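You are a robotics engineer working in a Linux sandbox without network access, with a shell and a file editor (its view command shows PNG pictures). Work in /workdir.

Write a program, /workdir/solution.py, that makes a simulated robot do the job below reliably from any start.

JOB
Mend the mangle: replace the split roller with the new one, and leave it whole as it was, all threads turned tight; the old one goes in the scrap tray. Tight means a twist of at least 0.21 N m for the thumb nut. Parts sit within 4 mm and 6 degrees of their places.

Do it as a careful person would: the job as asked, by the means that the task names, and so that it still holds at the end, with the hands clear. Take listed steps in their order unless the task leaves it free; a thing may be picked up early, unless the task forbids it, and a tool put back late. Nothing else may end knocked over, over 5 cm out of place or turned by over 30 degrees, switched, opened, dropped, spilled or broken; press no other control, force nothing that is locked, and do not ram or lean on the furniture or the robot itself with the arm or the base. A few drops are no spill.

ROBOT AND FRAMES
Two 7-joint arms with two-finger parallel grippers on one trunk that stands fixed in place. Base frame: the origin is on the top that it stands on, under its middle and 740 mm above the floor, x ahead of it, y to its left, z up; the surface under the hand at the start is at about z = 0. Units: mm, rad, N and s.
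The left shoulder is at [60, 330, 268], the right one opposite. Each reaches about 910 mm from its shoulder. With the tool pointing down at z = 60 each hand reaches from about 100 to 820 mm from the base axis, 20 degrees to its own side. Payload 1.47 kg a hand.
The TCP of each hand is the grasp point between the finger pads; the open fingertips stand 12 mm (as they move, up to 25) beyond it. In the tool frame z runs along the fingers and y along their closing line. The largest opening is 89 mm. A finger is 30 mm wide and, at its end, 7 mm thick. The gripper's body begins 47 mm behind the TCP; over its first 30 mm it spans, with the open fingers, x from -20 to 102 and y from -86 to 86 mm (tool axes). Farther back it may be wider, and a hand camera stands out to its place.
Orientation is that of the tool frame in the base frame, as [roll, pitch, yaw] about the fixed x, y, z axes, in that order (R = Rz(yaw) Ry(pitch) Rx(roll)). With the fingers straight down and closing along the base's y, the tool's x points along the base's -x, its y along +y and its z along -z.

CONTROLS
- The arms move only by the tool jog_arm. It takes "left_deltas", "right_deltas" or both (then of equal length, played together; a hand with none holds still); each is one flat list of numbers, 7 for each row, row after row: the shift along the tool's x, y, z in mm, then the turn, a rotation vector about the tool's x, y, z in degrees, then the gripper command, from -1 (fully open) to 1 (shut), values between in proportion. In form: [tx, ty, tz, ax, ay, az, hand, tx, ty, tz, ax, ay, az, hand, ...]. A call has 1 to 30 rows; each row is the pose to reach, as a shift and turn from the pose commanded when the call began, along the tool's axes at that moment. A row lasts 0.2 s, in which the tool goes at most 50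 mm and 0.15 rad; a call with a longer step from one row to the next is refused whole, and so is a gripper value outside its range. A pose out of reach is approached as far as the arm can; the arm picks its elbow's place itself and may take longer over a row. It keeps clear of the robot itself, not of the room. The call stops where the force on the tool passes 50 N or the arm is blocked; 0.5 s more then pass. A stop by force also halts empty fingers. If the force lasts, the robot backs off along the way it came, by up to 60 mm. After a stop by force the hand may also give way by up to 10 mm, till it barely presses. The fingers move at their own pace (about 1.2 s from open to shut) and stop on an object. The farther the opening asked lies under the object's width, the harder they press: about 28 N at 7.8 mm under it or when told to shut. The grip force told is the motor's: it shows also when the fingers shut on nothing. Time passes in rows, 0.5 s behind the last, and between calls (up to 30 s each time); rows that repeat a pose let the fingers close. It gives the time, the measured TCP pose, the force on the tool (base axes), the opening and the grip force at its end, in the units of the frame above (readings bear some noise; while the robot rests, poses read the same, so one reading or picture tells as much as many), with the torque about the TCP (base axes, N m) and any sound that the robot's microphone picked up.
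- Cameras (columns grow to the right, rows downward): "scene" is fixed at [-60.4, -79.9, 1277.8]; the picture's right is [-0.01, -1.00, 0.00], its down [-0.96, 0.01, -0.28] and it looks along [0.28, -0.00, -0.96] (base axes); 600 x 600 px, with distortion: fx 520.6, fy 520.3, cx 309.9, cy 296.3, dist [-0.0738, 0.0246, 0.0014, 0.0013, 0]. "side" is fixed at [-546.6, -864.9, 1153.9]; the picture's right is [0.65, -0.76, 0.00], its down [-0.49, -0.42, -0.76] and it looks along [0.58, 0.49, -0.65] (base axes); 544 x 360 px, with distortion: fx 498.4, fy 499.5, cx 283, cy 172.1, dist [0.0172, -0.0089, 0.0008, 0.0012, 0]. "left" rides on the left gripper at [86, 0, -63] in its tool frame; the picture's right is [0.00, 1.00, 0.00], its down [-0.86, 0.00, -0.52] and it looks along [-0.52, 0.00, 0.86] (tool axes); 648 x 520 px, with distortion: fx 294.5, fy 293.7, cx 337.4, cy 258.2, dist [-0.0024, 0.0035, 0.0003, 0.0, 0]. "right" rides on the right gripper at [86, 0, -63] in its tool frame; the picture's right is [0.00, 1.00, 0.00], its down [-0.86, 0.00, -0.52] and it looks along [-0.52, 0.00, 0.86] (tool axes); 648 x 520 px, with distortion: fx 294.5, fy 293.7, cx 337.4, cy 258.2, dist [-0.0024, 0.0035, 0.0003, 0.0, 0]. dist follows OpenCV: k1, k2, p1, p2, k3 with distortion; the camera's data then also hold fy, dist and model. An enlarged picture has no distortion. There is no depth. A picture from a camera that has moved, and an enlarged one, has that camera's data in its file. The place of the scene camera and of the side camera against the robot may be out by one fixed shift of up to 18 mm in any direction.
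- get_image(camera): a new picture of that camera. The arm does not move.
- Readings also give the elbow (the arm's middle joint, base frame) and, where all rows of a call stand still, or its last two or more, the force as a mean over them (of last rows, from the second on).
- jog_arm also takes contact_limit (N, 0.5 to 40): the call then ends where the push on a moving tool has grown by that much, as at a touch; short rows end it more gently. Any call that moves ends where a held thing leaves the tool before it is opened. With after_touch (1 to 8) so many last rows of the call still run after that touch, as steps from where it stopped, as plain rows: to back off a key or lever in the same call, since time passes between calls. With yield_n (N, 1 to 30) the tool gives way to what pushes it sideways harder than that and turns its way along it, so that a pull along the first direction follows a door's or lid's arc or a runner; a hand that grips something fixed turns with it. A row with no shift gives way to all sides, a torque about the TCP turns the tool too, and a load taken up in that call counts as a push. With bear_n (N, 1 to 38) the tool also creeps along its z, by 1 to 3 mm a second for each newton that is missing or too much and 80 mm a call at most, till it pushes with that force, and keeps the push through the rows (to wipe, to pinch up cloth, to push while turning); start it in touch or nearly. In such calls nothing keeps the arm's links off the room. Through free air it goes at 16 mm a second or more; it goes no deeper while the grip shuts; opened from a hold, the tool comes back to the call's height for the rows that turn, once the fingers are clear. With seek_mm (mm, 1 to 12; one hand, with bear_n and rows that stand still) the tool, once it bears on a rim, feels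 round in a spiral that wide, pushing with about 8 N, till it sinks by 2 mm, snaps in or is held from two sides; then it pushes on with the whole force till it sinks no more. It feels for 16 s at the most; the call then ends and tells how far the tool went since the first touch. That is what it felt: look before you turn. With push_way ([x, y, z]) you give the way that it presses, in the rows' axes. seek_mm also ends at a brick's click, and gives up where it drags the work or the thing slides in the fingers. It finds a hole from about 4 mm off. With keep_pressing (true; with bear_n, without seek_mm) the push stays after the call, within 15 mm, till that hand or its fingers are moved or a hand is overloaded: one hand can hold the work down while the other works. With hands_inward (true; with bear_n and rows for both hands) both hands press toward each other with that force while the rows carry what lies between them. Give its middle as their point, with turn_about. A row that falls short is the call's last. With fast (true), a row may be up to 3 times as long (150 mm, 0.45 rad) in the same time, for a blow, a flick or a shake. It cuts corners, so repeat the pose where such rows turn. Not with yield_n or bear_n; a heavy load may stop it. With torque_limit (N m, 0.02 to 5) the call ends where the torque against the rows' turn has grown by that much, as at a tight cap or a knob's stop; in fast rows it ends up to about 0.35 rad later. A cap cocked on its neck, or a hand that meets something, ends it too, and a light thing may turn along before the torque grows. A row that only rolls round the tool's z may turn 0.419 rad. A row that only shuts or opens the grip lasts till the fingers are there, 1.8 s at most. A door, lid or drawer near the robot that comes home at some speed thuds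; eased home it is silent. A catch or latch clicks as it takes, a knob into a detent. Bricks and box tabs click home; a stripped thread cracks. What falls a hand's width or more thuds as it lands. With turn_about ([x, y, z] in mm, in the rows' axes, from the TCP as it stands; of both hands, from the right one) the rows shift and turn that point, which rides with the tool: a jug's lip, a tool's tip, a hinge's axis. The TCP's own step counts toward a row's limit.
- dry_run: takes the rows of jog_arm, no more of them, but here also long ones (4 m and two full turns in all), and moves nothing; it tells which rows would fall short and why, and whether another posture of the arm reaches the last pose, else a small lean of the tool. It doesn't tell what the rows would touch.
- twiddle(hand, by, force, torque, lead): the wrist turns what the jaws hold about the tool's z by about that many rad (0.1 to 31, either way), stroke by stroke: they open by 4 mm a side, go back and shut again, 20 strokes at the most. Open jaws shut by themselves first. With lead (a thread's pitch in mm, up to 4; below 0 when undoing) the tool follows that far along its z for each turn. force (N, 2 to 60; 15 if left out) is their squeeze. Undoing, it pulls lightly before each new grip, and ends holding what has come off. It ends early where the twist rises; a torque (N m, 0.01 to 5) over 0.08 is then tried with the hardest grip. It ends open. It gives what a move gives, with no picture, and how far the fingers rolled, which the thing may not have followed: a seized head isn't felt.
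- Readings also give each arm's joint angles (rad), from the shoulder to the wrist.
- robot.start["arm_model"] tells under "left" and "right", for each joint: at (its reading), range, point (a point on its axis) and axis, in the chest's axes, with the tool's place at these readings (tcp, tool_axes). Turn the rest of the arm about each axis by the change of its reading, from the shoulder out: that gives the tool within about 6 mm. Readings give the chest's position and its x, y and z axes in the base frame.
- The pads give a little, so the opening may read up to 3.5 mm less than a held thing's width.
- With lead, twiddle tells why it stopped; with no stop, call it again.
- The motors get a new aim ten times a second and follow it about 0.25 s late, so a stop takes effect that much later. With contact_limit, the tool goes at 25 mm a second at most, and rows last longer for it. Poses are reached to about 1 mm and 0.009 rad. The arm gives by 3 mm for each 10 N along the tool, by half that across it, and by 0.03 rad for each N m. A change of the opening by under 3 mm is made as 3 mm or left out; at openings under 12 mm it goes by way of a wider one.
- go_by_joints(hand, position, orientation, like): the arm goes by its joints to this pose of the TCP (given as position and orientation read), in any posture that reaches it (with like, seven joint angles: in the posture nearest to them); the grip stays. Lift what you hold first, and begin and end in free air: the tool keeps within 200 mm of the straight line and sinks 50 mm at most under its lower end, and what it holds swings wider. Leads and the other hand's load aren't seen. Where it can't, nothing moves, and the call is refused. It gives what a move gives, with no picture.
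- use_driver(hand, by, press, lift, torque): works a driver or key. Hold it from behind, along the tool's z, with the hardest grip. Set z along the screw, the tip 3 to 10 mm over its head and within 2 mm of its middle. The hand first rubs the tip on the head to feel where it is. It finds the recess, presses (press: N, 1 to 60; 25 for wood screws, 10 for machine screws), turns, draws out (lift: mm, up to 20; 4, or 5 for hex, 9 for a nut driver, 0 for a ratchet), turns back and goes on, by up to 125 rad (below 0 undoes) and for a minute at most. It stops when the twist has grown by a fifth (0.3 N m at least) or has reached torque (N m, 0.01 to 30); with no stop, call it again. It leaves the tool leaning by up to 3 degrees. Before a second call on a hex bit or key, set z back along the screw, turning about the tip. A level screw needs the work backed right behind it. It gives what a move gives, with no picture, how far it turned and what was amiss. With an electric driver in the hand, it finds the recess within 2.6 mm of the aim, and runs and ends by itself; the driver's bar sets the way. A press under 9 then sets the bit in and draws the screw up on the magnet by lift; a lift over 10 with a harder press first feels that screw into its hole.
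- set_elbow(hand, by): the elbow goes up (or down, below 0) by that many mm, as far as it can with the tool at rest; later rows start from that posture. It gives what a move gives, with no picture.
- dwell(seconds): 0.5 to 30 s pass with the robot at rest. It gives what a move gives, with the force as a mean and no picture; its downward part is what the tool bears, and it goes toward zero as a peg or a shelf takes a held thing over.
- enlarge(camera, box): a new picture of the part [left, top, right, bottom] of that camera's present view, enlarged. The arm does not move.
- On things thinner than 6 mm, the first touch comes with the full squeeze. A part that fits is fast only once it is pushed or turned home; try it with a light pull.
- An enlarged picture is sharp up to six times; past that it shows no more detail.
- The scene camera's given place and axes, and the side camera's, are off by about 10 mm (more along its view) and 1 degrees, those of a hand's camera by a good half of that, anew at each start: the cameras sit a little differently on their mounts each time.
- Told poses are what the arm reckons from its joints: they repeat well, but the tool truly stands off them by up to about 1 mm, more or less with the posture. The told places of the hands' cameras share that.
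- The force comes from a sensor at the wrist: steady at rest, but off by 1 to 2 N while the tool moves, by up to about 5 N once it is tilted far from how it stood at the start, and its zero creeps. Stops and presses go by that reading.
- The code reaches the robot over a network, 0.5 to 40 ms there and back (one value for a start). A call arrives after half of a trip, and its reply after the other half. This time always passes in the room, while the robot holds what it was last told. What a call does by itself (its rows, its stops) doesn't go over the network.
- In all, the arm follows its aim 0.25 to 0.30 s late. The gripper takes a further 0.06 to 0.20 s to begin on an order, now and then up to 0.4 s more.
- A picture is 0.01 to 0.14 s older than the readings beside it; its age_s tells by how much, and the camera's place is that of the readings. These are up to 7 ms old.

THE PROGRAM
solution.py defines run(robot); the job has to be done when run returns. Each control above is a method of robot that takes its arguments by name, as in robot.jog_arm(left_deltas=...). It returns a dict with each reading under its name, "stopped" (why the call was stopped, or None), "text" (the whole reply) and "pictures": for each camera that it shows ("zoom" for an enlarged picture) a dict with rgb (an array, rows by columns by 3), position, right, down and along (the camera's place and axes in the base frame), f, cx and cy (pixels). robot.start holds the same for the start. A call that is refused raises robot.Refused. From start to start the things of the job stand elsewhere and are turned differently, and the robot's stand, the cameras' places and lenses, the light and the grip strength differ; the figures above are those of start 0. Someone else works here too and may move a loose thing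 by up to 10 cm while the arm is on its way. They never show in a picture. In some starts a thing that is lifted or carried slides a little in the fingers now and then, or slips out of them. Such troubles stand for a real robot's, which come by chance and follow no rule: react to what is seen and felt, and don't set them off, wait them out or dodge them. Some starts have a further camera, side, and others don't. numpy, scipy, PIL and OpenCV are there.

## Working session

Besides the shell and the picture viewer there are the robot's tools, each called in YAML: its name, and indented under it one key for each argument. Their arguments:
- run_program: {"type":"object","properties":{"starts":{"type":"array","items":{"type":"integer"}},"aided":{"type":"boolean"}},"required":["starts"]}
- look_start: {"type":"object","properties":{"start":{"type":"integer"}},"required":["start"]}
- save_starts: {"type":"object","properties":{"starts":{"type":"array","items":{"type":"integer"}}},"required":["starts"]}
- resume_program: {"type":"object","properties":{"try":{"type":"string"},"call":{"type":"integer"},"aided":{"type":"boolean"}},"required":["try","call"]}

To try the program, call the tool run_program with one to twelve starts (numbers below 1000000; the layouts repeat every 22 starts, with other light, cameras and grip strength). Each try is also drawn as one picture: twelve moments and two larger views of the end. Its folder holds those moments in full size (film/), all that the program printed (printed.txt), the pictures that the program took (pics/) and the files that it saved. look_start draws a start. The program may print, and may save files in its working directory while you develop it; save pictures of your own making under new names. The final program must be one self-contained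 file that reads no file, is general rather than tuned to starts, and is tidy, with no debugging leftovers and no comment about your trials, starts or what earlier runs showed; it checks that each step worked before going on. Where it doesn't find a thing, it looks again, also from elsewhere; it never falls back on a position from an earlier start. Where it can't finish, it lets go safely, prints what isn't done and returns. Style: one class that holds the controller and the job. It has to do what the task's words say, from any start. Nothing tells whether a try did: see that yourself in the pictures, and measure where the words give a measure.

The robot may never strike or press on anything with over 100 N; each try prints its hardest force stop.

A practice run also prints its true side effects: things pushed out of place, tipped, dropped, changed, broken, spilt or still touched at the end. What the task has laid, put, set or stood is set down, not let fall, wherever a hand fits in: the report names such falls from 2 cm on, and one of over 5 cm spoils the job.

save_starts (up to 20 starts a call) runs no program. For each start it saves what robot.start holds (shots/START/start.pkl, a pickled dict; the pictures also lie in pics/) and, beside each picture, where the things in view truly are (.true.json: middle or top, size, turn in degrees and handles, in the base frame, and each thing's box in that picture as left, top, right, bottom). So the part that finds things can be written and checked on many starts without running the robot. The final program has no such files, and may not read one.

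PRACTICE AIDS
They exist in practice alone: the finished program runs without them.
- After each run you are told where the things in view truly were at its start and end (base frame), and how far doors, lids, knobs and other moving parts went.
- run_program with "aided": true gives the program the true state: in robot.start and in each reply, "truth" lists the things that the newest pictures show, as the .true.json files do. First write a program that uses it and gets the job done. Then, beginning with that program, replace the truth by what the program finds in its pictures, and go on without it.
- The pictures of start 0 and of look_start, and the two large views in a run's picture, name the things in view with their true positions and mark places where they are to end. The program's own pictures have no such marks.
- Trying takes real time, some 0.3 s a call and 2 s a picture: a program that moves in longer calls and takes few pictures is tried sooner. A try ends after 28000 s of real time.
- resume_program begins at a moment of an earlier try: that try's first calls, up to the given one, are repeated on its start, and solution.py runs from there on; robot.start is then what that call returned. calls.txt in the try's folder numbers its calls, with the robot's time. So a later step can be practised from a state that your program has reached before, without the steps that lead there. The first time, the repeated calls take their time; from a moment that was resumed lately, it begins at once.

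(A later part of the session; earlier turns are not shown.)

```bash
cd /workdir; cat src/40_arms.py src/50_grips.py
```

```text
# ----------------------------------------------------------------------------------------------- arms

# Capsules round the right arm with its joints at zero, from the shoulder; the left arm is its mirror image.
LINK_CAPSULES = ((0, (0, 0, -215), (0, 0, 0), 54), (1, (0, 0, 0), (0, 80, 0), 54), (1, (0, 85, 0), (0, 85, 125), 48),
                 (1, (0, 40, 125), (0, 0, 125), 48), (1, (0, 0, 175), (0, 0, 225), 48), (2, (52, 10, 293), (52, -80, 293), 52),
                 (3, (26, -90, 330), (-25, -90, 400), 46), (3, (-25, -45, 400), (-25, 0, 400), 48),
                 (3, (-25, 0, 450), (-25, 0, 500), 47), (4, (-25, -55, 555), (-25, -65, 635), 42),
                 (5, (-25, 15, 635), (-101, 0, 625), 45), (5, (-101, 0, 670), (-101, 0, 720), 44))
SWIVELS = (0.0, 0.7, -0.7, 1.3, -1.3)
MAST_CAPSULES = (((0, 0, 30), (0, 0, 60), 52), ((-70, 0, 110), (60, 0, 110), 34), ((-10, 0, 135), (-165, 0, 650), 29),
                 ((-140, 0, 720), (-100, 0, 830), 90))


def balls_along(start, end, radius):
    count = math.ceil(math.dist(start, end) / (1.1 * radius)) + 1
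    return [(*centre, radius) for centre in np.linspace(start, end, count)]


def hand_balls(opening):
    """Rows of x, y, z, radius that cover the gripper and its camera, in the tool's frame."""
    half, tip = opening / 2, fingertip(opening)
    balls = [(0, 0, -128, 40), (0, 0, -67, 20), (86, 0, -64, 17), (74, 0, -92, 14), (58, 0, -120, 14)]
    for side in (1, -1):
        balls += [(0, side * 18, -100, 36), (0, side * 30, -67, 20), (0, side * (half + 22), tip - 70, 20)]
        balls += [(x, side * (half + 7), tip - 38, 8) for x in (-8, 8)]
        balls += [(x, side * (half + 3.5), tip - back, 3.5) for x in (-11.5, 0, 11.5) for back in (3.5, 18)]
    return np.array(balls)


def link_poses(arm, angles):
    """For rows of joint angles: how each of the seven links has moved from where it is with all joints at zero."""
    angles = np.asarray(angles, float)[..., None, None]
    links = np.eye(4) + np.sin(angles) * arm.twists + (1 - np.cos(angles)) * (arm.twists @ arm.twists)
    for joint in range(1, 7):
        links[..., joint, :, :] = links[..., joint - 1, :, :] @ links[..., joint, :, :]
    return links


def twists_of(points, axes):
    twists = np.zeros((7, 4, 4))
    for twist, point, axis in zip(twists, points, axes):
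        twist[:3, :3] = cross_matrix(axis)
        twist[:3, 3] = np.cross(point, axis)
    return twists


def arm_of(model, chest):
    """The robot's own arm model, turned back to where all joints stand at zero."""
    points, axes = moved(chest, model["point"]), np.array(model["axis"], float) @ chest[:3, :3].T
    axes /= np.linalg.norm(axes, axis=1)[:, None]
    tool = shift(*model["tcp"])
    tool[:3, :3] = Rotation.from_matrix(np.array(model["tool_axes"]).T).as_matrix()
    links = link_poses(Record(twists=twists_of(points, axes)), -np.array(model["at"]))
    points = np.array([moved(link, point) for link, point in zip(links, points)])
    axes = np.einsum("nij,nj->ni", links[:, :3, :3], axes)
    mirror = round(axes[0, 2])
    balls = np.array([(link, *ball) for link, *capsule in LINK_CAPSULES for ball in balls_along(*capsule)])
    balls[:, 1:4] = balls[:, 1:4] * (1, mirror, 1) + points[1]
    limits = np.array(model["range"], float).T + [[0.06], [-0.06]]
    limits[0, 3] = 0.62  # short of the stretched elbow
    return Record(points=points, axes=axes, twists=twists_of(points, axes), tool=links[6] @ chest @ tool, limits=limits,
                  shoulder=points[1], mirror=mirror, balls=balls)


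def arm_balls(arm, angles, carried):
    """The balls of an arm at rows of joint angles, with the carried ones that are given in the tool's frame."""
    balls = np.r_[arm.balls, np.c_[np.full(len(carried), 6), moved(arm.tool, carried[:, :3]), carried[:, 3]]]
    links, owners = link_poses(arm, angles), balls[:, 0].astype(int)
    centres = [balls[owners == link, 1:4] @ np.swapaxes(links[..., link, :3, :3], -1, -2) + links[..., link, None, :3, 3]
               for link in range(7)]
    return Record(centres=np.concatenate(centres, axis=-2), radii=balls[:, 4], links=owners)


def room_to_boxes(centres, radii, boxes, pose):
    """Distance from balls to the nearest of some boxes; it is exact only where it is small."""
    def distance(points, low, high):
        return np.linalg.norm(np.maximum(np.maximum(low - points, points - high), 0), axis=-1)

    local = moved(inverse(pose), centres)
    room = distance(local, boxes[:, 0].min(0), boxes[:, 1].max(0))
    near = room - radii < 40
    room[near] = distance(local[near][:, None], boxes[:, 0], boxes[:, 1]).min(1)
    return room - radii


def room_to_balls(centres, radii, others, other_radii):
    """Least distance between two sets of balls, for each row of them."""
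    squares = (centres ** 2).sum(-1)[..., None] + (others ** 2).sum(-1)[..., None, :] - 2 * centres @ np.swapaxes(others, -1, -2)
    return (np.sqrt(np.maximum(squares, 0)) - radii[:, None] - other_radii).min((-1, -2))


def step_towards(arm, angles, goals):
    """One step of least joint motion, as the robot takes it, and whether the goals were all but reached before it."""
    links = link_poses(arm, angles)
    tools = links[:, 6] @ arm.tool
    axes = np.einsum("njab,jb->nja", links[:, :, :3, :3], arm.axes)
    points = np.einsum("njab,jb->nja", links[:, :, :3, :3], arm.points) + links[:, :, :3, 3]
    slopes = np.concatenate([np.cross(axes, tools[:, None, :3, 3] - points) / 300, axes], axis=2)
    turns = Rotation.from_matrix(goals[:, :3, :3] @ np.swapaxes(tools[:, :3, :3], 1, 2)).as_rotvec()
    miss = np.c_[(goals[:, :3, 3] - tools[:, :3, 3]) / 300, turns]
    step = (slopes @ np.linalg.solve(np.swapaxes(slopes, 1, 2) @ slopes + 1e-4 * np.eye(6), miss[..., None]))[..., 0]
    step *= 0.4 / np.maximum(np.abs(step).max(1, keepdims=True), 0.4)
    return angles + step, np.abs(miss).max(1) < 0.01


def within_limits(arm, angles):
    return ((angles > arm.limits[0]) & (angles < arm.limits[1])).all(-1)


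def follow(arm, starts, paths):
    """The joint angles along paths of tool poses, and which of the poses are reached."""
    longest = max(map(len, paths))
    paths = np.array([[*path, *[path[-1]] * (longest - len(path))] for path in paths])
    angles, trace = np.broadcast_to(starts, (len(paths), 7)), []
    for goals in np.swapaxes(paths, 0, 1):
        for _ in range(3):
            angles, reached = step_towards(arm, angles, goals)
        trace.append((angles, reached & within_limits(arm, angles)))
    return [np.stack(column, axis=1) for column in zip(*trace)]


def postures(arm, goals, swivel):
    """Elbow-up joint angles for tool poses, with the elbow swung sideways by about the swivel, and which are reached."""
    goals = np.array(goals)
    angles = np.tile([0.0, 0.0, 0.0, 1.6, 0.0, 1.54, 0.0], (len(goals), 1))
    angles[:, 0] = arm.mirror * np.arctan2(goals[:, 1, 3] - arm.shoulder[1], goals[:, 0, 3] - arm.shoulder[0]) + swivel
    angles[:, 2] = -swivel
    rolls = np.swapaxes(link_poses(arm, angles)[:, 6] @ arm.tool, 1, 2) @ goals
    angles[:, 6] = np.arctan2(rolls[:, 1, 0], rolls[:, 0, 0]) * (arm.axes[6] @ arm.tool[:3, 2])
    for _ in range(12):
        angles, reached = step_towards(arm, angles, goals)
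    angles[:, 6] = wrapped(angles[:, 6])
    return angles, reached & within_limits(arm, angles)


def awkwardness(arm, angles):
    """About how many seconds of detour it is worth to avoid a posture."""
    spare = np.minimum(angles - arm.limits[0], arm.limits[1] - angles).min(-1)
    return 2.5 * np.maximum(np.abs(angles[..., 2]) - 0.5, 0) ** 2 + 8 * np.maximum(0.3 - spare, 0)


def routes(arm, start, goal):
    """Ways of the tool from start to goal: up, round the arm's base and down, with the hand turning either way."""
    offsets = np.array([start[:2, 3], goal[:2, 3]]) - arm.shoulder[:2]
    radii, bearings = np.hypot(*offsets.T), np.arctan2(offsets[:, 1], offsets[:, 0])
    change = Rotation.from_matrix(goal[:3, :3] @ start[:3, :3].T)
    yaw = wrapped(2 * math.atan2(*change.as_quat()[2:]))
    lean = (Rotation.from_rotvec(-yaw * UP) * change).as_rotvec()
    length = math.hypot(radii[1] - radii[0], radii.max() * (bearings[1] - bearings[0]))
    lowest = max(start[2, 3], goal[2, 3])
    found = []
    for height, (up, down), swing in itertools.product({lowest, max(lowest, 335), max(lowest, 400)}, ((0, 1), (0.3, 0.7), (0, 0.3), (0.7, 1)),
                                                       (yaw, yaw - math.copysign(2 * math.pi, yaw))):
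        knots = np.array([(0, start[2, 3]), (up, height), (down, height), (1, goal[2, 3])])
        stops = [knots[-1:]]
        for a, b in zip(knots[-2::-1], knots[:0:-1]):
            share, rise = b - a
            rows = max(math.hypot(share * length, rise) / 44, share * (abs(swing) + np.linalg.norm(lean)) / 0.14)
            stops.insert(0, np.linspace(a, b, math.ceil(rows), endpoint=False))
        shares, heights = np.concatenate([knots[:1], np.concatenate(stops)[1:-1], knots[-1:]])[1:].T
        path = np.tile(np.eye(4), (len(shares), 1, 1))
        spins = Rotation.from_rotvec(np.outer(shares, swing * UP)) * Rotation.from_rotvec(np.outer(shares, lean))
        radius, bearing = np.interp(shares, (0, 1), radii), np.interp(shares, (0, 1), bearings)
        path[:, :3, :3] = spins.as_matrix() @ start[:3, :3]
        path[:, :3, 3] = np.c_[arm.shoulder[0] + radius * np.cos(bearing), arm.shoulder[1] + radius * np.sin(bearing), heights]
        found.append(list(path))
    return found


# ---------------------------------------------------------------------------------------------- grips

def grips_of(kind, tilted):
    """Tool poses in a part's own frame with what each costs: the plain ones, or also those that lean along the part."""
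    pitches = np.array([0, 12, -12, 24, -24, 36, 48]) * DEG if tilted else (0,)
    offsets = (0, -18, -36, 18) if tilted and kind is ROLLER else (0,)
    return [(hanging(0, 0, kind.pinch, yaw) @ shift(x=kind.along + offset) @ turn(y=pitch) @ shift(z=-kind.depth - 10 * abs(pitch)),
             6 * abs(pitch) + abs(offset) / 9) for yaw, pitch, offset in itertools.product(kind.headings, pitches, offsets)]


def is_workable(kind, tool, room):
    """Whether a hand points down enough to work on the table, with its closing line level and some room under it."""
    if tool[2, 2] > -0.55 or abs(tool[2, 1]) > 0.1:
        return False
    balls = hand_balls(kind.width)
    return (moved(tool, balls[:, :3])[:, 2] - balls[:, 3]).min() > room


def best_rest(kind, grip, room=-3.5):
    """The most upright way in which a part can be set down with a grip."""
    return min(kind.rests, key=lambda rest: tilt(rest) + 10 * (not is_workable(kind, rest @ grip, room)))


def righting_grips(kind, pose):
    """Tool poses in the frame of a toppled part. Those cost least with which it can be set down most upright.
    The spring can't be: it is taken by the clip's top and bottom, and goes into the mangle from a level hand."""
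    if kind is SPRING:
        lying = shift(z=kind.pinch) @ turn(x=-math.pi / 2)
        return [(lying @ hanging(0, 0, 0, yaw) @ turn(y=pitch) @ shift(z=-19.5 - 14 * abs(pitch)), 6 * abs(pitch))
                for pitch, yaw in itertools.product(np.radians([0, 15, -15, 30]), kind.headings)]
    grips = []
    for yaw, pitch in itertools.product(np.arange(4) * 90 * DEG, np.arange(5, 360, 10) * DEG):
        centred = hanging(0, 0, kind.pinch - 3 * (kind is BLOCK), yaw) @ turn(y=pitch)
        for offset, depth in itertools.product((0, 5, 11), (20, 22.5)) if (pose @ centred)[2, 0] > -0.1 else ():
            grip = centred @ shift(x=offset, z=-depth)
            if is_workable(kind, pose @ grip, 1.5):
                grips.append((grip, 15 * tilt(best_rest(kind, grip, -1)) + offset / 10 + (depth - 20) / 2))
    return sorted(grips, key=lambda entry: entry[1])


def same_poses(kind, pose, tilted):
    """The poses that a round part may as well be said to have, with what it costs to take it so."""
    if kind is NUT:
        return [(pose @ turn(z=angle), 0) for angle in np.arange(12) * 30 * DEG]
    if kind is ROLLER and tilted:
        return [(pose @ turn(x=angle), 6 * abs(angle)) for angle in np.arange(-4, 5) * 8 * DEG]
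    return [(pose, 0)]


def aligned(kind, pose, like):
    """A round part's pose, spun about its own axis to be most like another."""
    if kind is NUT:
        return pose @ turn(z=heading(inverse(pose) @ like))
    return pose


def is_near(kind, a, b, distance, angle):
    apart = gap(a, aligned(kind, b, a))
    return apart[0] < distance and apart[1] < angle


def same_seats(kind, seat):
    """The poses that are as good as a part's seat."""
    return [seat @ turn(z=angle) for angle in np.arange(0, 6.2, kind.repeat or 30 * DEG)]


def backed(tool, by):
    """A tool pose drawn back as steeply as the fingers slide along what lies between them."""
    way = UP - tool[2, 1] * tool[:3, 1] - tool[2, 1] ** 2 * tool[:3, 2]
    return shift(*way * by / np.linalg.norm(way)) @ tool


def is_long(kind):
    return bool(kind.boxes[:, 1, 0].max() > 100)


def hover_height(kind):
    """The height of a part's origin at which it passes clear over the studs."""
    return 254 - kind.boxes[:, 0, 2].min()


def viewpoint(target, yaw, height):
    """The hanging tool pose at a height from which the hand's camera looks at a point."""
    return hanging(target[0], target[1], height, yaw) @ shift(x=0.6 * (height + 63 - target[2]) - 86)


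def travel_time(start, goal):
    distance, angle = gap(start, goal)
    return max(distance / 220, angle / 0.7)


def crowding(room, wanted):
    """Cost of a narrow place; endless where there is no room."""
    return np.where(room > 0, 4 * np.maximum(1 - room / wanted, 0) ** 2, np.inf)
```

```bash
cd /workdir; sed -n 1,440p src/60_mender.py
```

```text
# ------------------------------------------------------------------------------------------------ job

class Mender:
    """Controller and job. A step that fails raises RuntimeError; the part is then taken up afresh."""

    def __init__(self, robot):
        def thing(name, kind, seat=None, seated=False):
            return Record(name=name, kind=kind, form=kind.form, pose=None, seat=seat, seated=seated, refitted=False,
                          lost=False, hand=None, gripped=None, held=None)

        self.robot, self.reply = robot, robot.start
        chest = shift(*self.reply["chest position"])
        chest[:3, :3] = Rotation.from_matrix(np.array(self.reply["chest axes"]).T).as_matrix()
        self.arms = {hand: arm_of(self.reply["arm_model"][hand], chest) for hand in HANDS}
        self.mast = np.array([ball for capsule in MAST_CAPSULES for ball in balls_along(*capsule)])
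        self.openings = {hand: min(self.reply[hand + "_width"], 89.0) for hand in HANDS}
        self.waiting_poses = {hand: hanging(arm.shoulder[0] + 190, arm.shoulder[1] - 250 * arm.mirror, 450, -100 * DEG * arm.mirror)
                              for hand, arm in self.arms.items()}
        self.aims = {hand: self.tool(hand) for hand in HANDS}
        self.waiting = set()

        self.frame, self.tray = thing("mangle", FRAME), thing("scrap tray", TRAY)
        self.rest, self.leaflet = thing("roller rest", REST), thing("leaflet", LEAFLET)
        self.stack = [thing(name, kind, seat, True) for name, kind, seat in STACK]
        self.old, self.new = thing("split roller", ROLLER, ROLLER_SEAT, True), thing("new roller", ROLLER, ROLLER_SEAT)
        self.old.form = roller_shape("wood")
        self.things = [self.frame, self.tray, self.rest, self.leaflet, *self.stack, self.old, self.new]

        # A Kalman filter keeps how each camera sits on its mount and where the mangle stands.
        self.mounts = {hand: inverse(self.tool(hand)) @ camera_of(self.reply["pictures"][hand]) for hand in HANDS}
        self.doubt = np.diag(np.square(([5] * 3 + [0.01] * 3) * 2 + [30, 30, 0.5, 0.001, 0.001, 0.1]))
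        self.grid = grid_of(np.arange(-200, 1100, 6), np.arange(-900, 900, 6))
        self.bare = np.zeros(self.grid.shape[:2], bool)
        self.shunned, self.last_view = [], None

    # ------------------------------------------------------------------------------------ readings

    def tool(self, hand):
        pose = shift(*self.reply[hand + "_position"])
        pose[:3, :3] = Rotation.from_euler("xyz", self.reply[hand + "_orientation"]).as_matrix()
        return pose

    def angles(self, hand):
        return np.array(self.reply[hand + "_joint angles"])

    def force(self, hand):
        return np.array(self.reply.get(hand + "_mean force", self.reply[hand + "_force"]))

    def load(self, hand):
        return next((thing for thing in self.things if thing.hand == hand), None)

    def check_load(self, hand):
        """A held part goes with its hand, unless the fingers have closed past it."""
        part = self.load(hand)
        if part and not part.seated:
            part.pose = self.tool(hand) @ part.held
            if self.reply[hand + "_width"] < part.kind.width - 6:
                part.hand, part.lost = None, True
                part.pose = upright(*part.pose[:2, 3], 0, heading(part.pose)) @ part.kind.rests[0]
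                raise RuntimeError(f"the {part.name} has slipped out of the fingers")

    # -------------------------------------------------------------------------------------- moving

    @staticmethod
    def deltas(hand, rows):
        """Rows of shift, turn and opening, as the robot takes them."""
        rows = np.array(rows, float)
        return {hand + "_deltas": np.c_[rows[:, :3], rows[:, 3:6] / DEG, 1 - rows[:, 6] / 44.5].ravel().tolist()}

    def rows_to(self, hand, poses):
        back, rows = inverse(self.aims[hand]), []
        for pose in poses:
            six = six_of(back @ pose)
            if rows and np.linalg.norm(six[3:] - rows[-1][3:6]) > math.pi:
                six[3:] *= 1 - 2 * math.pi / np.linalg.norm(six[3:])
            rows.append([*six, self.openings[hand]])
        return rows

    def jog(self, hand, rows, **limit):
        """Drive rows; tells whether the limit on force or torque ended them. Rows count from the pose last commanded,
        round which the readings scatter, so that pose is reckoned from the rows and only drawn towards the readings."""
        self.waiting.discard(hand)
        self.openings[hand] = rows[-1][6]
        self.reply = self.robot.jog_arm(**self.deltas(hand, rows), **limit)
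        reckoned, tool = self.aims[hand] @ pose_of(rows[-1][:6]), self.tool(hand)
        distance, angle = gap(reckoned, tool)
        lost = self.reply["stopped"] or distance > 4 or angle > 0.03
        self.aims[hand] = tool if lost else between(reckoned, tool, min(0.7, 0.25 + np.linalg.norm(rows[-1][:3]) / 500), 0.2)
        self.check_load(hand)
        if self.reply["stopped"] and not limit:
            raise RuntimeError(f"the {hand} arm was stopped: {self.reply['stopped']}")
        return bool(self.reply["stopped"])

    def drive(self, hand, poses, **limit):
        for first in range(0, len(poses), 30):
            if self.jog(hand, self.rows_to(hand, poses[first:first + 30]), **limit):
                return True
            if gap(self.tool(hand), poses[first:first + 30][-1])[0] > 9:
                raise RuntimeError(f"the {hand} arm fell short of its way")
        return False

    def in_reach(self, hand, rows):
        return "fall short" not in self.robot.dry_run(**self.deltas(hand, rows))["text"]

    def move(self, hand, *goals, step=45.0, **limit):
        """Drive straight from pose to pose."""
        return self.drive(hand, [pose for a, b in zip((self.aims[hand], *goals), goals) for pose in straight(a, b, step)], **limit)

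    def rise(self, hand, by, **how):
        return self.move(hand, raised(self.aims[hand], by), **how)

    def grip(self, hand, opening):
        self.jog(hand, [[0, 0, 0, 0, 0, 0, opening]])

    def give_way(self, hand, free):
        """Follow the push of a gripped part that is held fast, along the closing line, till none is left."""
        for _ in range(3):
            push = (self.force(hand) - free) @ self.tool(hand)[:3, 1]
            if abs(push) < 2.5:
                return
            self.jog(hand, [[0, np.clip(0.2 * push, -3, 3), 0, 0, 0, 0, 0]] * 2)

    def lower(self, hand, goal, beyond, limit):
        """Feel straight down to a little beyond the goal, slowly at both ends. Gives the height over the goal at
        which something was touched, or None."""
        height = self.aims[hand][2, 3] - goal[2, 3]
        heights = [height]
        while heights[-1] > -beyond:
            heights.append(max(-beyond, heights[-1] - (1.5 if heights[-1] > height - 6 or heights[-1] < 6 else 3.5)))
        stopped = self.drive(hand, [raised(goal, by) for by in heights[1:]], contact_limit=limit)
        height = self.tool(hand)[2, 3] - goal[2, 3]
        return height if stopped or height > 2 - beyond else None

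    # ------------------------------------------------------------------------------------ planning

    def fixed_balls(self, hand, planned=False):
        """The mast and the other arm, as it stands or as it will wait."""
        other = HANDS[1 - HANDS.index(hand)]
        angles = self.angles(other)
        if planned and other not in self.waiting:
            angles = postures(self.arms[other], [self.waiting_poses[other]], 0)[0][0]
        balls = arm_balls(self.arms[other], angles, hand_balls(self.openings[other]))
        return np.r_[balls.centres, self.mast[:, :3]], np.r_[balls.radii + 12, self.mast[:, 3]]

    def clearance(self, hand, angles, opening, ignore=None, laden=False, planned=False):
        """For rows of joint angles: the room round the hand and its load, and that round the arm and to the robot."""
        carried, part = hand_balls(opening), self.load(hand)
        if laden and part:
            points = part.kind.form.points[::1 + len(part.kind.form.points) // 40]
            carried = np.r_[carried, np.c_[moved(part.held, points), np.full(len(points), 5)]]
        balls = arm_balls(self.arms[hand], angles, carried)
        room = balls.centres[..., 2] - balls.radii
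        for thing in self.things:
            if thing.pose is not None and thing.hand is None and thing is not ignore:
                room = np.minimum(room, room_to_boxes(balls.centres, balls.radii, thing.kind.boxes, thing.pose))
        moving, outer, inner = balls.links > 0, balls.links > 4, balls.links < 2
        to_others = room_to_balls(balls.centres[..., moving, :], balls.radii[moving], *self.fixed_balls(hand, planned))
        to_itself = room_to_balls(balls.centres[..., outer, :], balls.radii[outer], balls.centres[..., inner, :], balls.radii[inner])
        to_things = room[..., moving & (balls.links < 6)].min(-1) - 5
        return room[..., balls.links == 6].min(-1), np.minimum(to_things, np.minimum(to_others, to_itself))

    def handiness(self, hand, chains, opening, ignore=None):
        """What it costs a hand to take up all poses of each chain; endless where it can't."""
        arm, chains = self.arms[hand], np.array(chains)
        costs = np.full(len(chains), np.inf)
        for swivel in SWIVELS:
            wanting = np.flatnonzero(costs > 1.5)
            if len(wanting):
                angles, reached = postures(arm, chains[wanting].reshape(-1, 4, 4), swivel)
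                reached = reached.reshape(len(wanting), -1).all(1)
                wanting, angles = wanting[reached], angles.reshape(len(wanting), -1, 7)[reached]
            if len(wanting):
                at_hand, at_arm = self.clearance(hand, angles, opening, ignore, planned=True)
                cost = (awkwardness(arm, angles) + crowding(at_hand - 0.5, 2) + crowding(at_arm, 25)).max(1)
                costs[wanting] = np.minimum(costs[wanting], cost)
        return costs

    def path_costs(self, hand, starts, paths, legs, ignore):
        """What it costs to drive each path and then the legs, of which the first has to lead through free air."""
        arm, part = self.arms[hand], self.load(hand)
        opening = part.kind.width if part else self.openings[hand]
        angles, reached = follow(arm, starts, paths)
        costs = np.where(reached.all(1), 0.2 * np.array([len(path) for path in paths]), np.inf)
        going = np.flatnonzero(reached.all(1))
        if len(going):
            at_hand, at_arm = self.clearance(hand, angles[going], opening, laden=True)
            now_hand, now_arm = self.clearance(hand, self.angles(hand)[None], opening, laden=True)
            costs[going] += crowding(at_hand.min(1) - min(6, now_hand[0] - 3), 20)
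            costs[going] += crowding(at_arm.min(1) - min(0, now_arm[0] - 3), 25)
            costs[going] += awkwardness(arm, angles[going]).max(1) / 2 + awkwardness(arm, angles[going, -1])
        going = np.flatnonzero(np.isfinite(costs))
        if len(going) and len(legs):
            later, reached = follow(arm, angles[going, -1], [sum(legs, [])] * len(going))
            at_hand, at_arm = self.clearance(hand, later, opening, ignore, laden=True)
            cost = crowding(at_hand[:, :len(legs[0])].min(1) - 6, 8) + crowding(at_arm.min(1), 25)
            costs[going] += np.where(reached.all(1), cost + awkwardness(arm, later).max(1), np.inf)
        return costs

    def way_to(self, hand, goal, legs=(), ignore=None):
        """The cheapest path to a pose that the robot, too, finds in reach, with its cost; endless if there is none."""
        paths = routes(self.arms[hand], self.aims[hand], goal)
        costs = self.path_costs(hand, self.angles(hand), paths, legs, ignore)
        for index in np.argsort(costs)[:np.isfinite(costs).sum()]:
            path = paths[index]
            if self.in_reach(hand, self.rows_to(hand, path[::-1 - len(path) // 24][::-1] + [leg[-1] for leg in legs])):
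                return path, costs[index]
        return [], np.inf

    def go(self, hand, goal, then=(), ignore=None):
        """Take a hand to a pose, in a posture from which it can go on through the poses then. Tells if there is a way."""
        if goal is not self.waiting_poses[hand]:
            self.step_aside(HANDS[1 - HANDS.index(hand)])
        legs = [straight(a, b, 30) for a, b in zip([goal, *then], then)]
        path, cost = self.way_to(hand, goal, legs, ignore)
        if cost > 0.2 * len(path) + 3 and self.change_posture(hand, goal, legs, ignore, cost):
            path, cost = self.way_to(hand, goal, legs, ignore)
        if path:
            self.drive(hand, [*path, goal])
        return bool(path)

    def change_posture(self, hand, goal, legs, ignore, to_beat):
        """Go by the joints, high over the table, to a posture from which a goal costs less. Tells if that was done."""
        arm, part = self.arms[hand], self.load(hand)

        def over(pose):
            offset = pose[:2, 3] - arm.shoulder[:2]
            offset *= np.clip(np.linalg.norm(offset), 220, 520) / np.linalg.norm(offset)
            return shift(*arm.shoulder[:2] + offset, max(440 if part else 370, pose[2, 3])) @ shift(*-pose[:3, 3]) @ pose

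        likes = np.array([postures(arm, [over(goal)], swivel)[0][0] for swivel in SWIVELS])
        costs = np.min([self.path_costs(hand, likes, [[over(goal), *down]] * len(likes), legs, ignore)
                        for down in sorted(routes(arm, over(goal), goal), key=len)[:4]], axis=0) + 4
        up = self.way_to(hand, over(self.aims[hand]))[0] if costs.min() < to_beat else []
        if not up:
            return False
        swings = np.linspace(follow(arm, self.angles(hand), [up])[0][0, -1], likes, 16)
        at_hand, at_arm = self.clearance(hand, swings, self.openings[hand], laden=True)
        costs += crowding(at_hand.min(0) - 20, 30) + crowding(at_arm.min(0), 25) + 0.2 * len(up)
        if not costs.min() < to_beat:
            return False
        self.drive(hand, up)
        try:
            self.reply = self.robot.go_by_joints(
                hand=hand, position=over(goal)[:3, 3].tolist(), like=likes[costs.argmin()].tolist(),
                orientation=Rotation.from_matrix(goal[:3, :3]).as_euler("xyz").tolist())
        except self.robot.Refused as refusal:
            print(f"The {hand} arm keeps its posture: {refusal}")
        self.aims[hand] = self.tool(hand)
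        self.check_load(hand)
        return True

    def step_aside(self, hand):
        """Take a hand out to its own side, clear of the other one's work."""
        if hand not in self.waiting:
            if not self.go(hand, self.waiting_poses[hand]):
                raise RuntimeError(f"the {hand} arm finds no way aside")
            self.waiting.add(hand)

    def start_cost(self, hand, goal):
        """About the seconds that a hand needs to get to a pose, with those for the other one to step aside."""
        others_busy = any(other not in self.waiting for other in HANDS if other != hand)
        shunned = sum(30 for who, pose in self.shunned if who == hand and gap(pose, goal)[0] < 40 and gap(pose, goal)[1] < 0.2)
        return travel_time(self.tool(hand), goal) + 4 * others_busy + shunned

    # ------------------------------------------------------------------------------------- looking

    def view(self, hand, reply):
        """The hand camera's picture in a reply, with what of the robot may be in it."""
        view = view_of(reply["pictures"][hand])
        view.hand, view.tool, view.colours = hand, self.tool(hand), colour_masks(view)
        view.pose = view.tool @ self.mounts[hand]
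        view.covers = [(finger_shape(np.clip(self.reply[hand + "_width"], 0, 89)), self.tool(hand))]
        own, (centres, radii) = arm_balls(self.arms[hand], self.angles(hand), np.zeros((0, 4))), self.fixed_balls(hand)
        view.balls = Record(centres=np.r_[own.centres[own.links < 4], centres], radii=np.r_[own.radii[own.links < 4], radii])
        self.last_view = view
        return view

    def look(self, hand):
        return self.view(hand, self.robot.get_image(camera=hand))

    def look_at(self, target, hands, earlier=(), height=370):
        """A view of a point from a handy place, from another side than the earlier views; None if there is none."""
        choices = []
        for hand in hands:
            poses = [viewpoint(target, yaw, height) for yaw in np.arange(12) * 30 * DEG]
            for pose, cost in zip(poses, self.handiness(hand, [[pose] for pose in poses], self.openings[hand])):
                alike = sum(max(0.0, pose[:3, 1] @ view.pose[:3, 0] + 0.3) for view in earlier)
                choices.append((cost + self.start_cost(hand, pose) + 8 * alike + 30 * bool(self.load(hand)), hand, pose))
        for cost, hand, pose in sorted(choices, key=lambda choice: choice[0])[:4]:
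            if np.isfinite(cost) and self.go(hand, pose):
                return self.look(hand)
        return None

    def shapes_but(self, thing):
        """The shape that is fitted for a thing, and the other things as (shape, pose)."""
        own = [part for part in self.things if thing is self.frame and part.seated and (part.kind is BAR or not part.refitted)]
        others = [(other.kind.form, other.pose) for other in self.things
                  if other.pose is not None and other is not thing and not any(other is part for part in own)]
        return joined([(thing.form, np.eye(4)), *((part.kind.form, part.seat) for part in own)]), others

    def put_mangle(self, pose):
        self.frame.pose = pose
        for part in self.things:
            if part.seated:
                part.pose = pose @ part.seat

    def find(self, thing, views, radius=None):
        """Look for a thing in views, all over the table or within a radius of its last place. Tells if it was found."""
        kind, (form, others) = thing.kind, self.shapes_but(thing)
        covering = [(other, pose) for other, pose in others if other is not TRAY.form and other is not REST.form]
        masks = [unhidden(view, covering) for view in views]
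        grid, allowed = self.grid, self.table(views)
        if radius:
            steps = np.arange(-radius, radius + 1, 6 if is_long(kind) else 3)
            grid = grid_of(thing.pose[0, 3] + steps, thing.pose[1, 3] + steps)
            allowed = np.ones(grid.shape[:2], bool)
        spread = [8, 8, 0, 0, 0, 0.06] if is_long(kind) else [3, 3, 0, 0, 0, 0.25]
        if kind is ROLLER:
            spread = [8, 6, 6, 0.001, 0.05, 0.06]
        elif kind is FRAME or kind is LEAFLET:
            spread = [15, 15, 6, 0.012, 0.012, 0.08]

        def guesses():
            if radius:
                yield [thing.pose]
            for rest in kind.rests:
                yield [pose for _, pose in likely_poses(views, masks, kind, form, raised(rest, 8 * (kind is ROLLER)), grid, allowed)]

        def fitted(guess):
            def worth(view):
                return len(visible_edges(view, form, guess, others).index) / np.linalg.norm(view.pose[:3, 3] - guess[:3, 3])

            chosen, pivot = sorted(views, key=worth)[-1 if kind is FRAME else -2:], upright(*guess[:3, 3], heading(guess))
            fit = fit_pose(chosen, form, guess, spread, pivot, others)
            if kind is BLOCK and tilt(guess) < 2 and fit.share > 0.5:
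                flipped = fit_pose(chosen, form, fit.pose @ turn(z=math.pi), spread, pivot, others)
                fit = flipped if outdoes(flipped, fit) else fit
            fit.merit = fit.share * min(1.0, fit.count / 60)
            if any(thing is part for part in self.stack) and (thing.lost or gap(fit.pose, thing.pose)[0] > 20):
                fit.merit *= 0.6 + 0.4 * share_beside_table(chosen, form, fit.pose, others)
            return fit

        best = Record(merit=0.0)
        for number, poses in enumerate(guesses()):
            for fit in map(fitted, poses):
                if fit.merit > best.merit + 0.03:
                    best = fit
            if number >= bool(radius) and best.merit > 0.8:
                break
        if best.merit < (0.35 if kind is LEAFLET else 0.55 if is_long(kind) else 0.62):
            return False
        pose = best.pose
        if kind.repeat == math.pi and tilt(pose) < 0.5 and thing.pose is not None and pose[:3, 0] @ thing.pose[:3, 0] < 0:
            pose = pose @ turn(z=math.pi)
        if thing is self.frame:
            self.doubt[[12, 13, 17], [12, 13, 17]] += np.square([8, 8, 0.03])
            self.put_mangle(upright(*pose[:2, 3], 0, heading(pose)))
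        else:
            thing.pose, thing.lost = pose, False
        return True

    def table(self, views):
        """The cells of the grid within the outline of the table, as far as it has been seen."""
        bare = self.bare | self.bare_in(views)
        outline = np.zeros(bare.shape, np.uint8)
        if bare.any():
            cv2.fillConvexPoly(outline, cv2.convexHull(cv2.findNonZero(bare.astype(np.uint8))), 1)
        return outline > 0

    def bare_in(self, views):
        hits = colour_counts(views, [unhidden(view, ()) for view in views], "table", self.grid)[1]
        return cv2.morphologyEx((hits > 0).astype(np.uint8), cv2.MORPH_OPEN, np.ones((7, 7))) > 0

    def seek(self, thing, views):
        """Find a thing in the views, or else from other sides of its last place and from all over the table."""
        if views and self.find(thing, views):
            return
        views = list(views)
        for _ in range(0 if thing.pose is None else 3):
            view = self.look_at(thing.pose[:3, 3] * (1, 1, 0), HANDS, views, 340)
            views += [view] * (view is not None)
            if view and self.find(thing, views, 260):
                return
        for target in ((420, 0), (330, -380), (330, 380), (150, 0), (750, 0), (100, -560), (100, 560)):
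            view = self.look_at((*target, 0), HANDS, views[-1:], 430)
            views += [view] * (view is not None)
            if view and self.find(thing, views):
                return
        raise RuntimeError(f"the {thing.name} isn't to be seen")

    def measure_mangle(self, view):
        """Where a view shows the mangle, or None. The fit also corrects the mount of the view's camera."""
        first = 6 * HANDS.index(view.hand)
        for searched in (False, True):
            if searched and not self.find(self.frame, [view], 160):
                return None
            pivot = self.frame.pose @ shift(z=180)
            lever, slopes = adjoint(inverse(pivot) @ view.pose), np.zeros((6, 18))
            slopes[:, first:first + 6], slopes[:, 12:] = -lever, np.eye(6)
            noise = lever @ np.diag(np.square([0.35] * 3 + [0.0012] * 3)) @ lever.T
            spread = np.sqrt(np.diag(slopes @ self.doubt @ slopes.T + noise)) + [2.5, 2.5, 0.5, 0.002, 0.002, 0.006]
            form, others = self.shapes_but(self.frame)
            fit = fit_pose([view], form, self.frame.pose, spread, pivot, others)
            if fit.share > (0.5 if searched else 0.62) and fit.count > 50:
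                break
        else:
            return None
        miss = six_of(inverse(pivot) @ fit.pose @ shift(z=180))
        noise += np.linalg.inv(0.1 * fit.information + np.diag((3 * spread) ** -2.0))
        self.doubt[[12, 13, 17], [12, 13, 17]] += np.square([0.1, 0.1, 0.0005])
        if miss @ np.linalg.solve(slopes @ self.doubt @ slopes.T + noise, miss) > 30:
            self.doubt[[12, 13, 17], [12, 13, 17]] += np.square([8, 8, 0.03])
        gain = self.doubt @ slopes.T @ np.linalg.inv(slopes @ self.doubt @ slopes.T + noise)
        change, seen = gain @ miss, inverse(view.pose) @ fit.pose
        self.doubt -= gain @ slopes @ self.doubt
        for hand, six in zip(HANDS, (change[:6], change[6:12])):
            self.mounts[hand] = self.mounts[hand] @ pose_of(six)
        self.put_mangle(pivot @ pose_of(change[12:]) @ shift(z=-180))
        view.pose = view.tool @ self.mounts[view.hand]
        seen = view.pose @ seen @ shift(z=180)
        return upright(*seen[:3, 3], heading(seen)) @ shift(z=-180)

    def measure(self, thing, view):
        """Where a view shows a thing that isn't held. If it doesn't, the thing is sought and None is given."""
        if thing is self.frame or thing.seated:
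            seen = self.measure_mangle(view)
            if seen is not None:
                return seen @ thing.seat if thing.seated else seen
        elif self.find(thing, [view], 150):
            return thing.pose
        self.seek(self.frame if thing.seated else thing, [])
        return None

    def measure_load(self, part, view):
        """Find how a part lies in the fingers now: about as it was gripped, unless it has clearly slid."""
        tool, others, best = self.tool(part.hand), self.shapes_but(part)[1], None
        for spread in ([1.5, 0.6, 0.6, 0.006, 0.004, 0.006], [6, 0.6, 6, 0.008, 0.2, 0.006], [14, 0.6, 8, 0.008, 0.08, 0.006]):
            fit = fit_pose([view], part.form, tool @ part.gripped, spread, tool @ shift(z=part.kind.depth), others)
            if best is None or fit.share > best.share + 0.08 and fit.hits.sum() > best.hits.sum():
                best, slid = fit, best is not None
```

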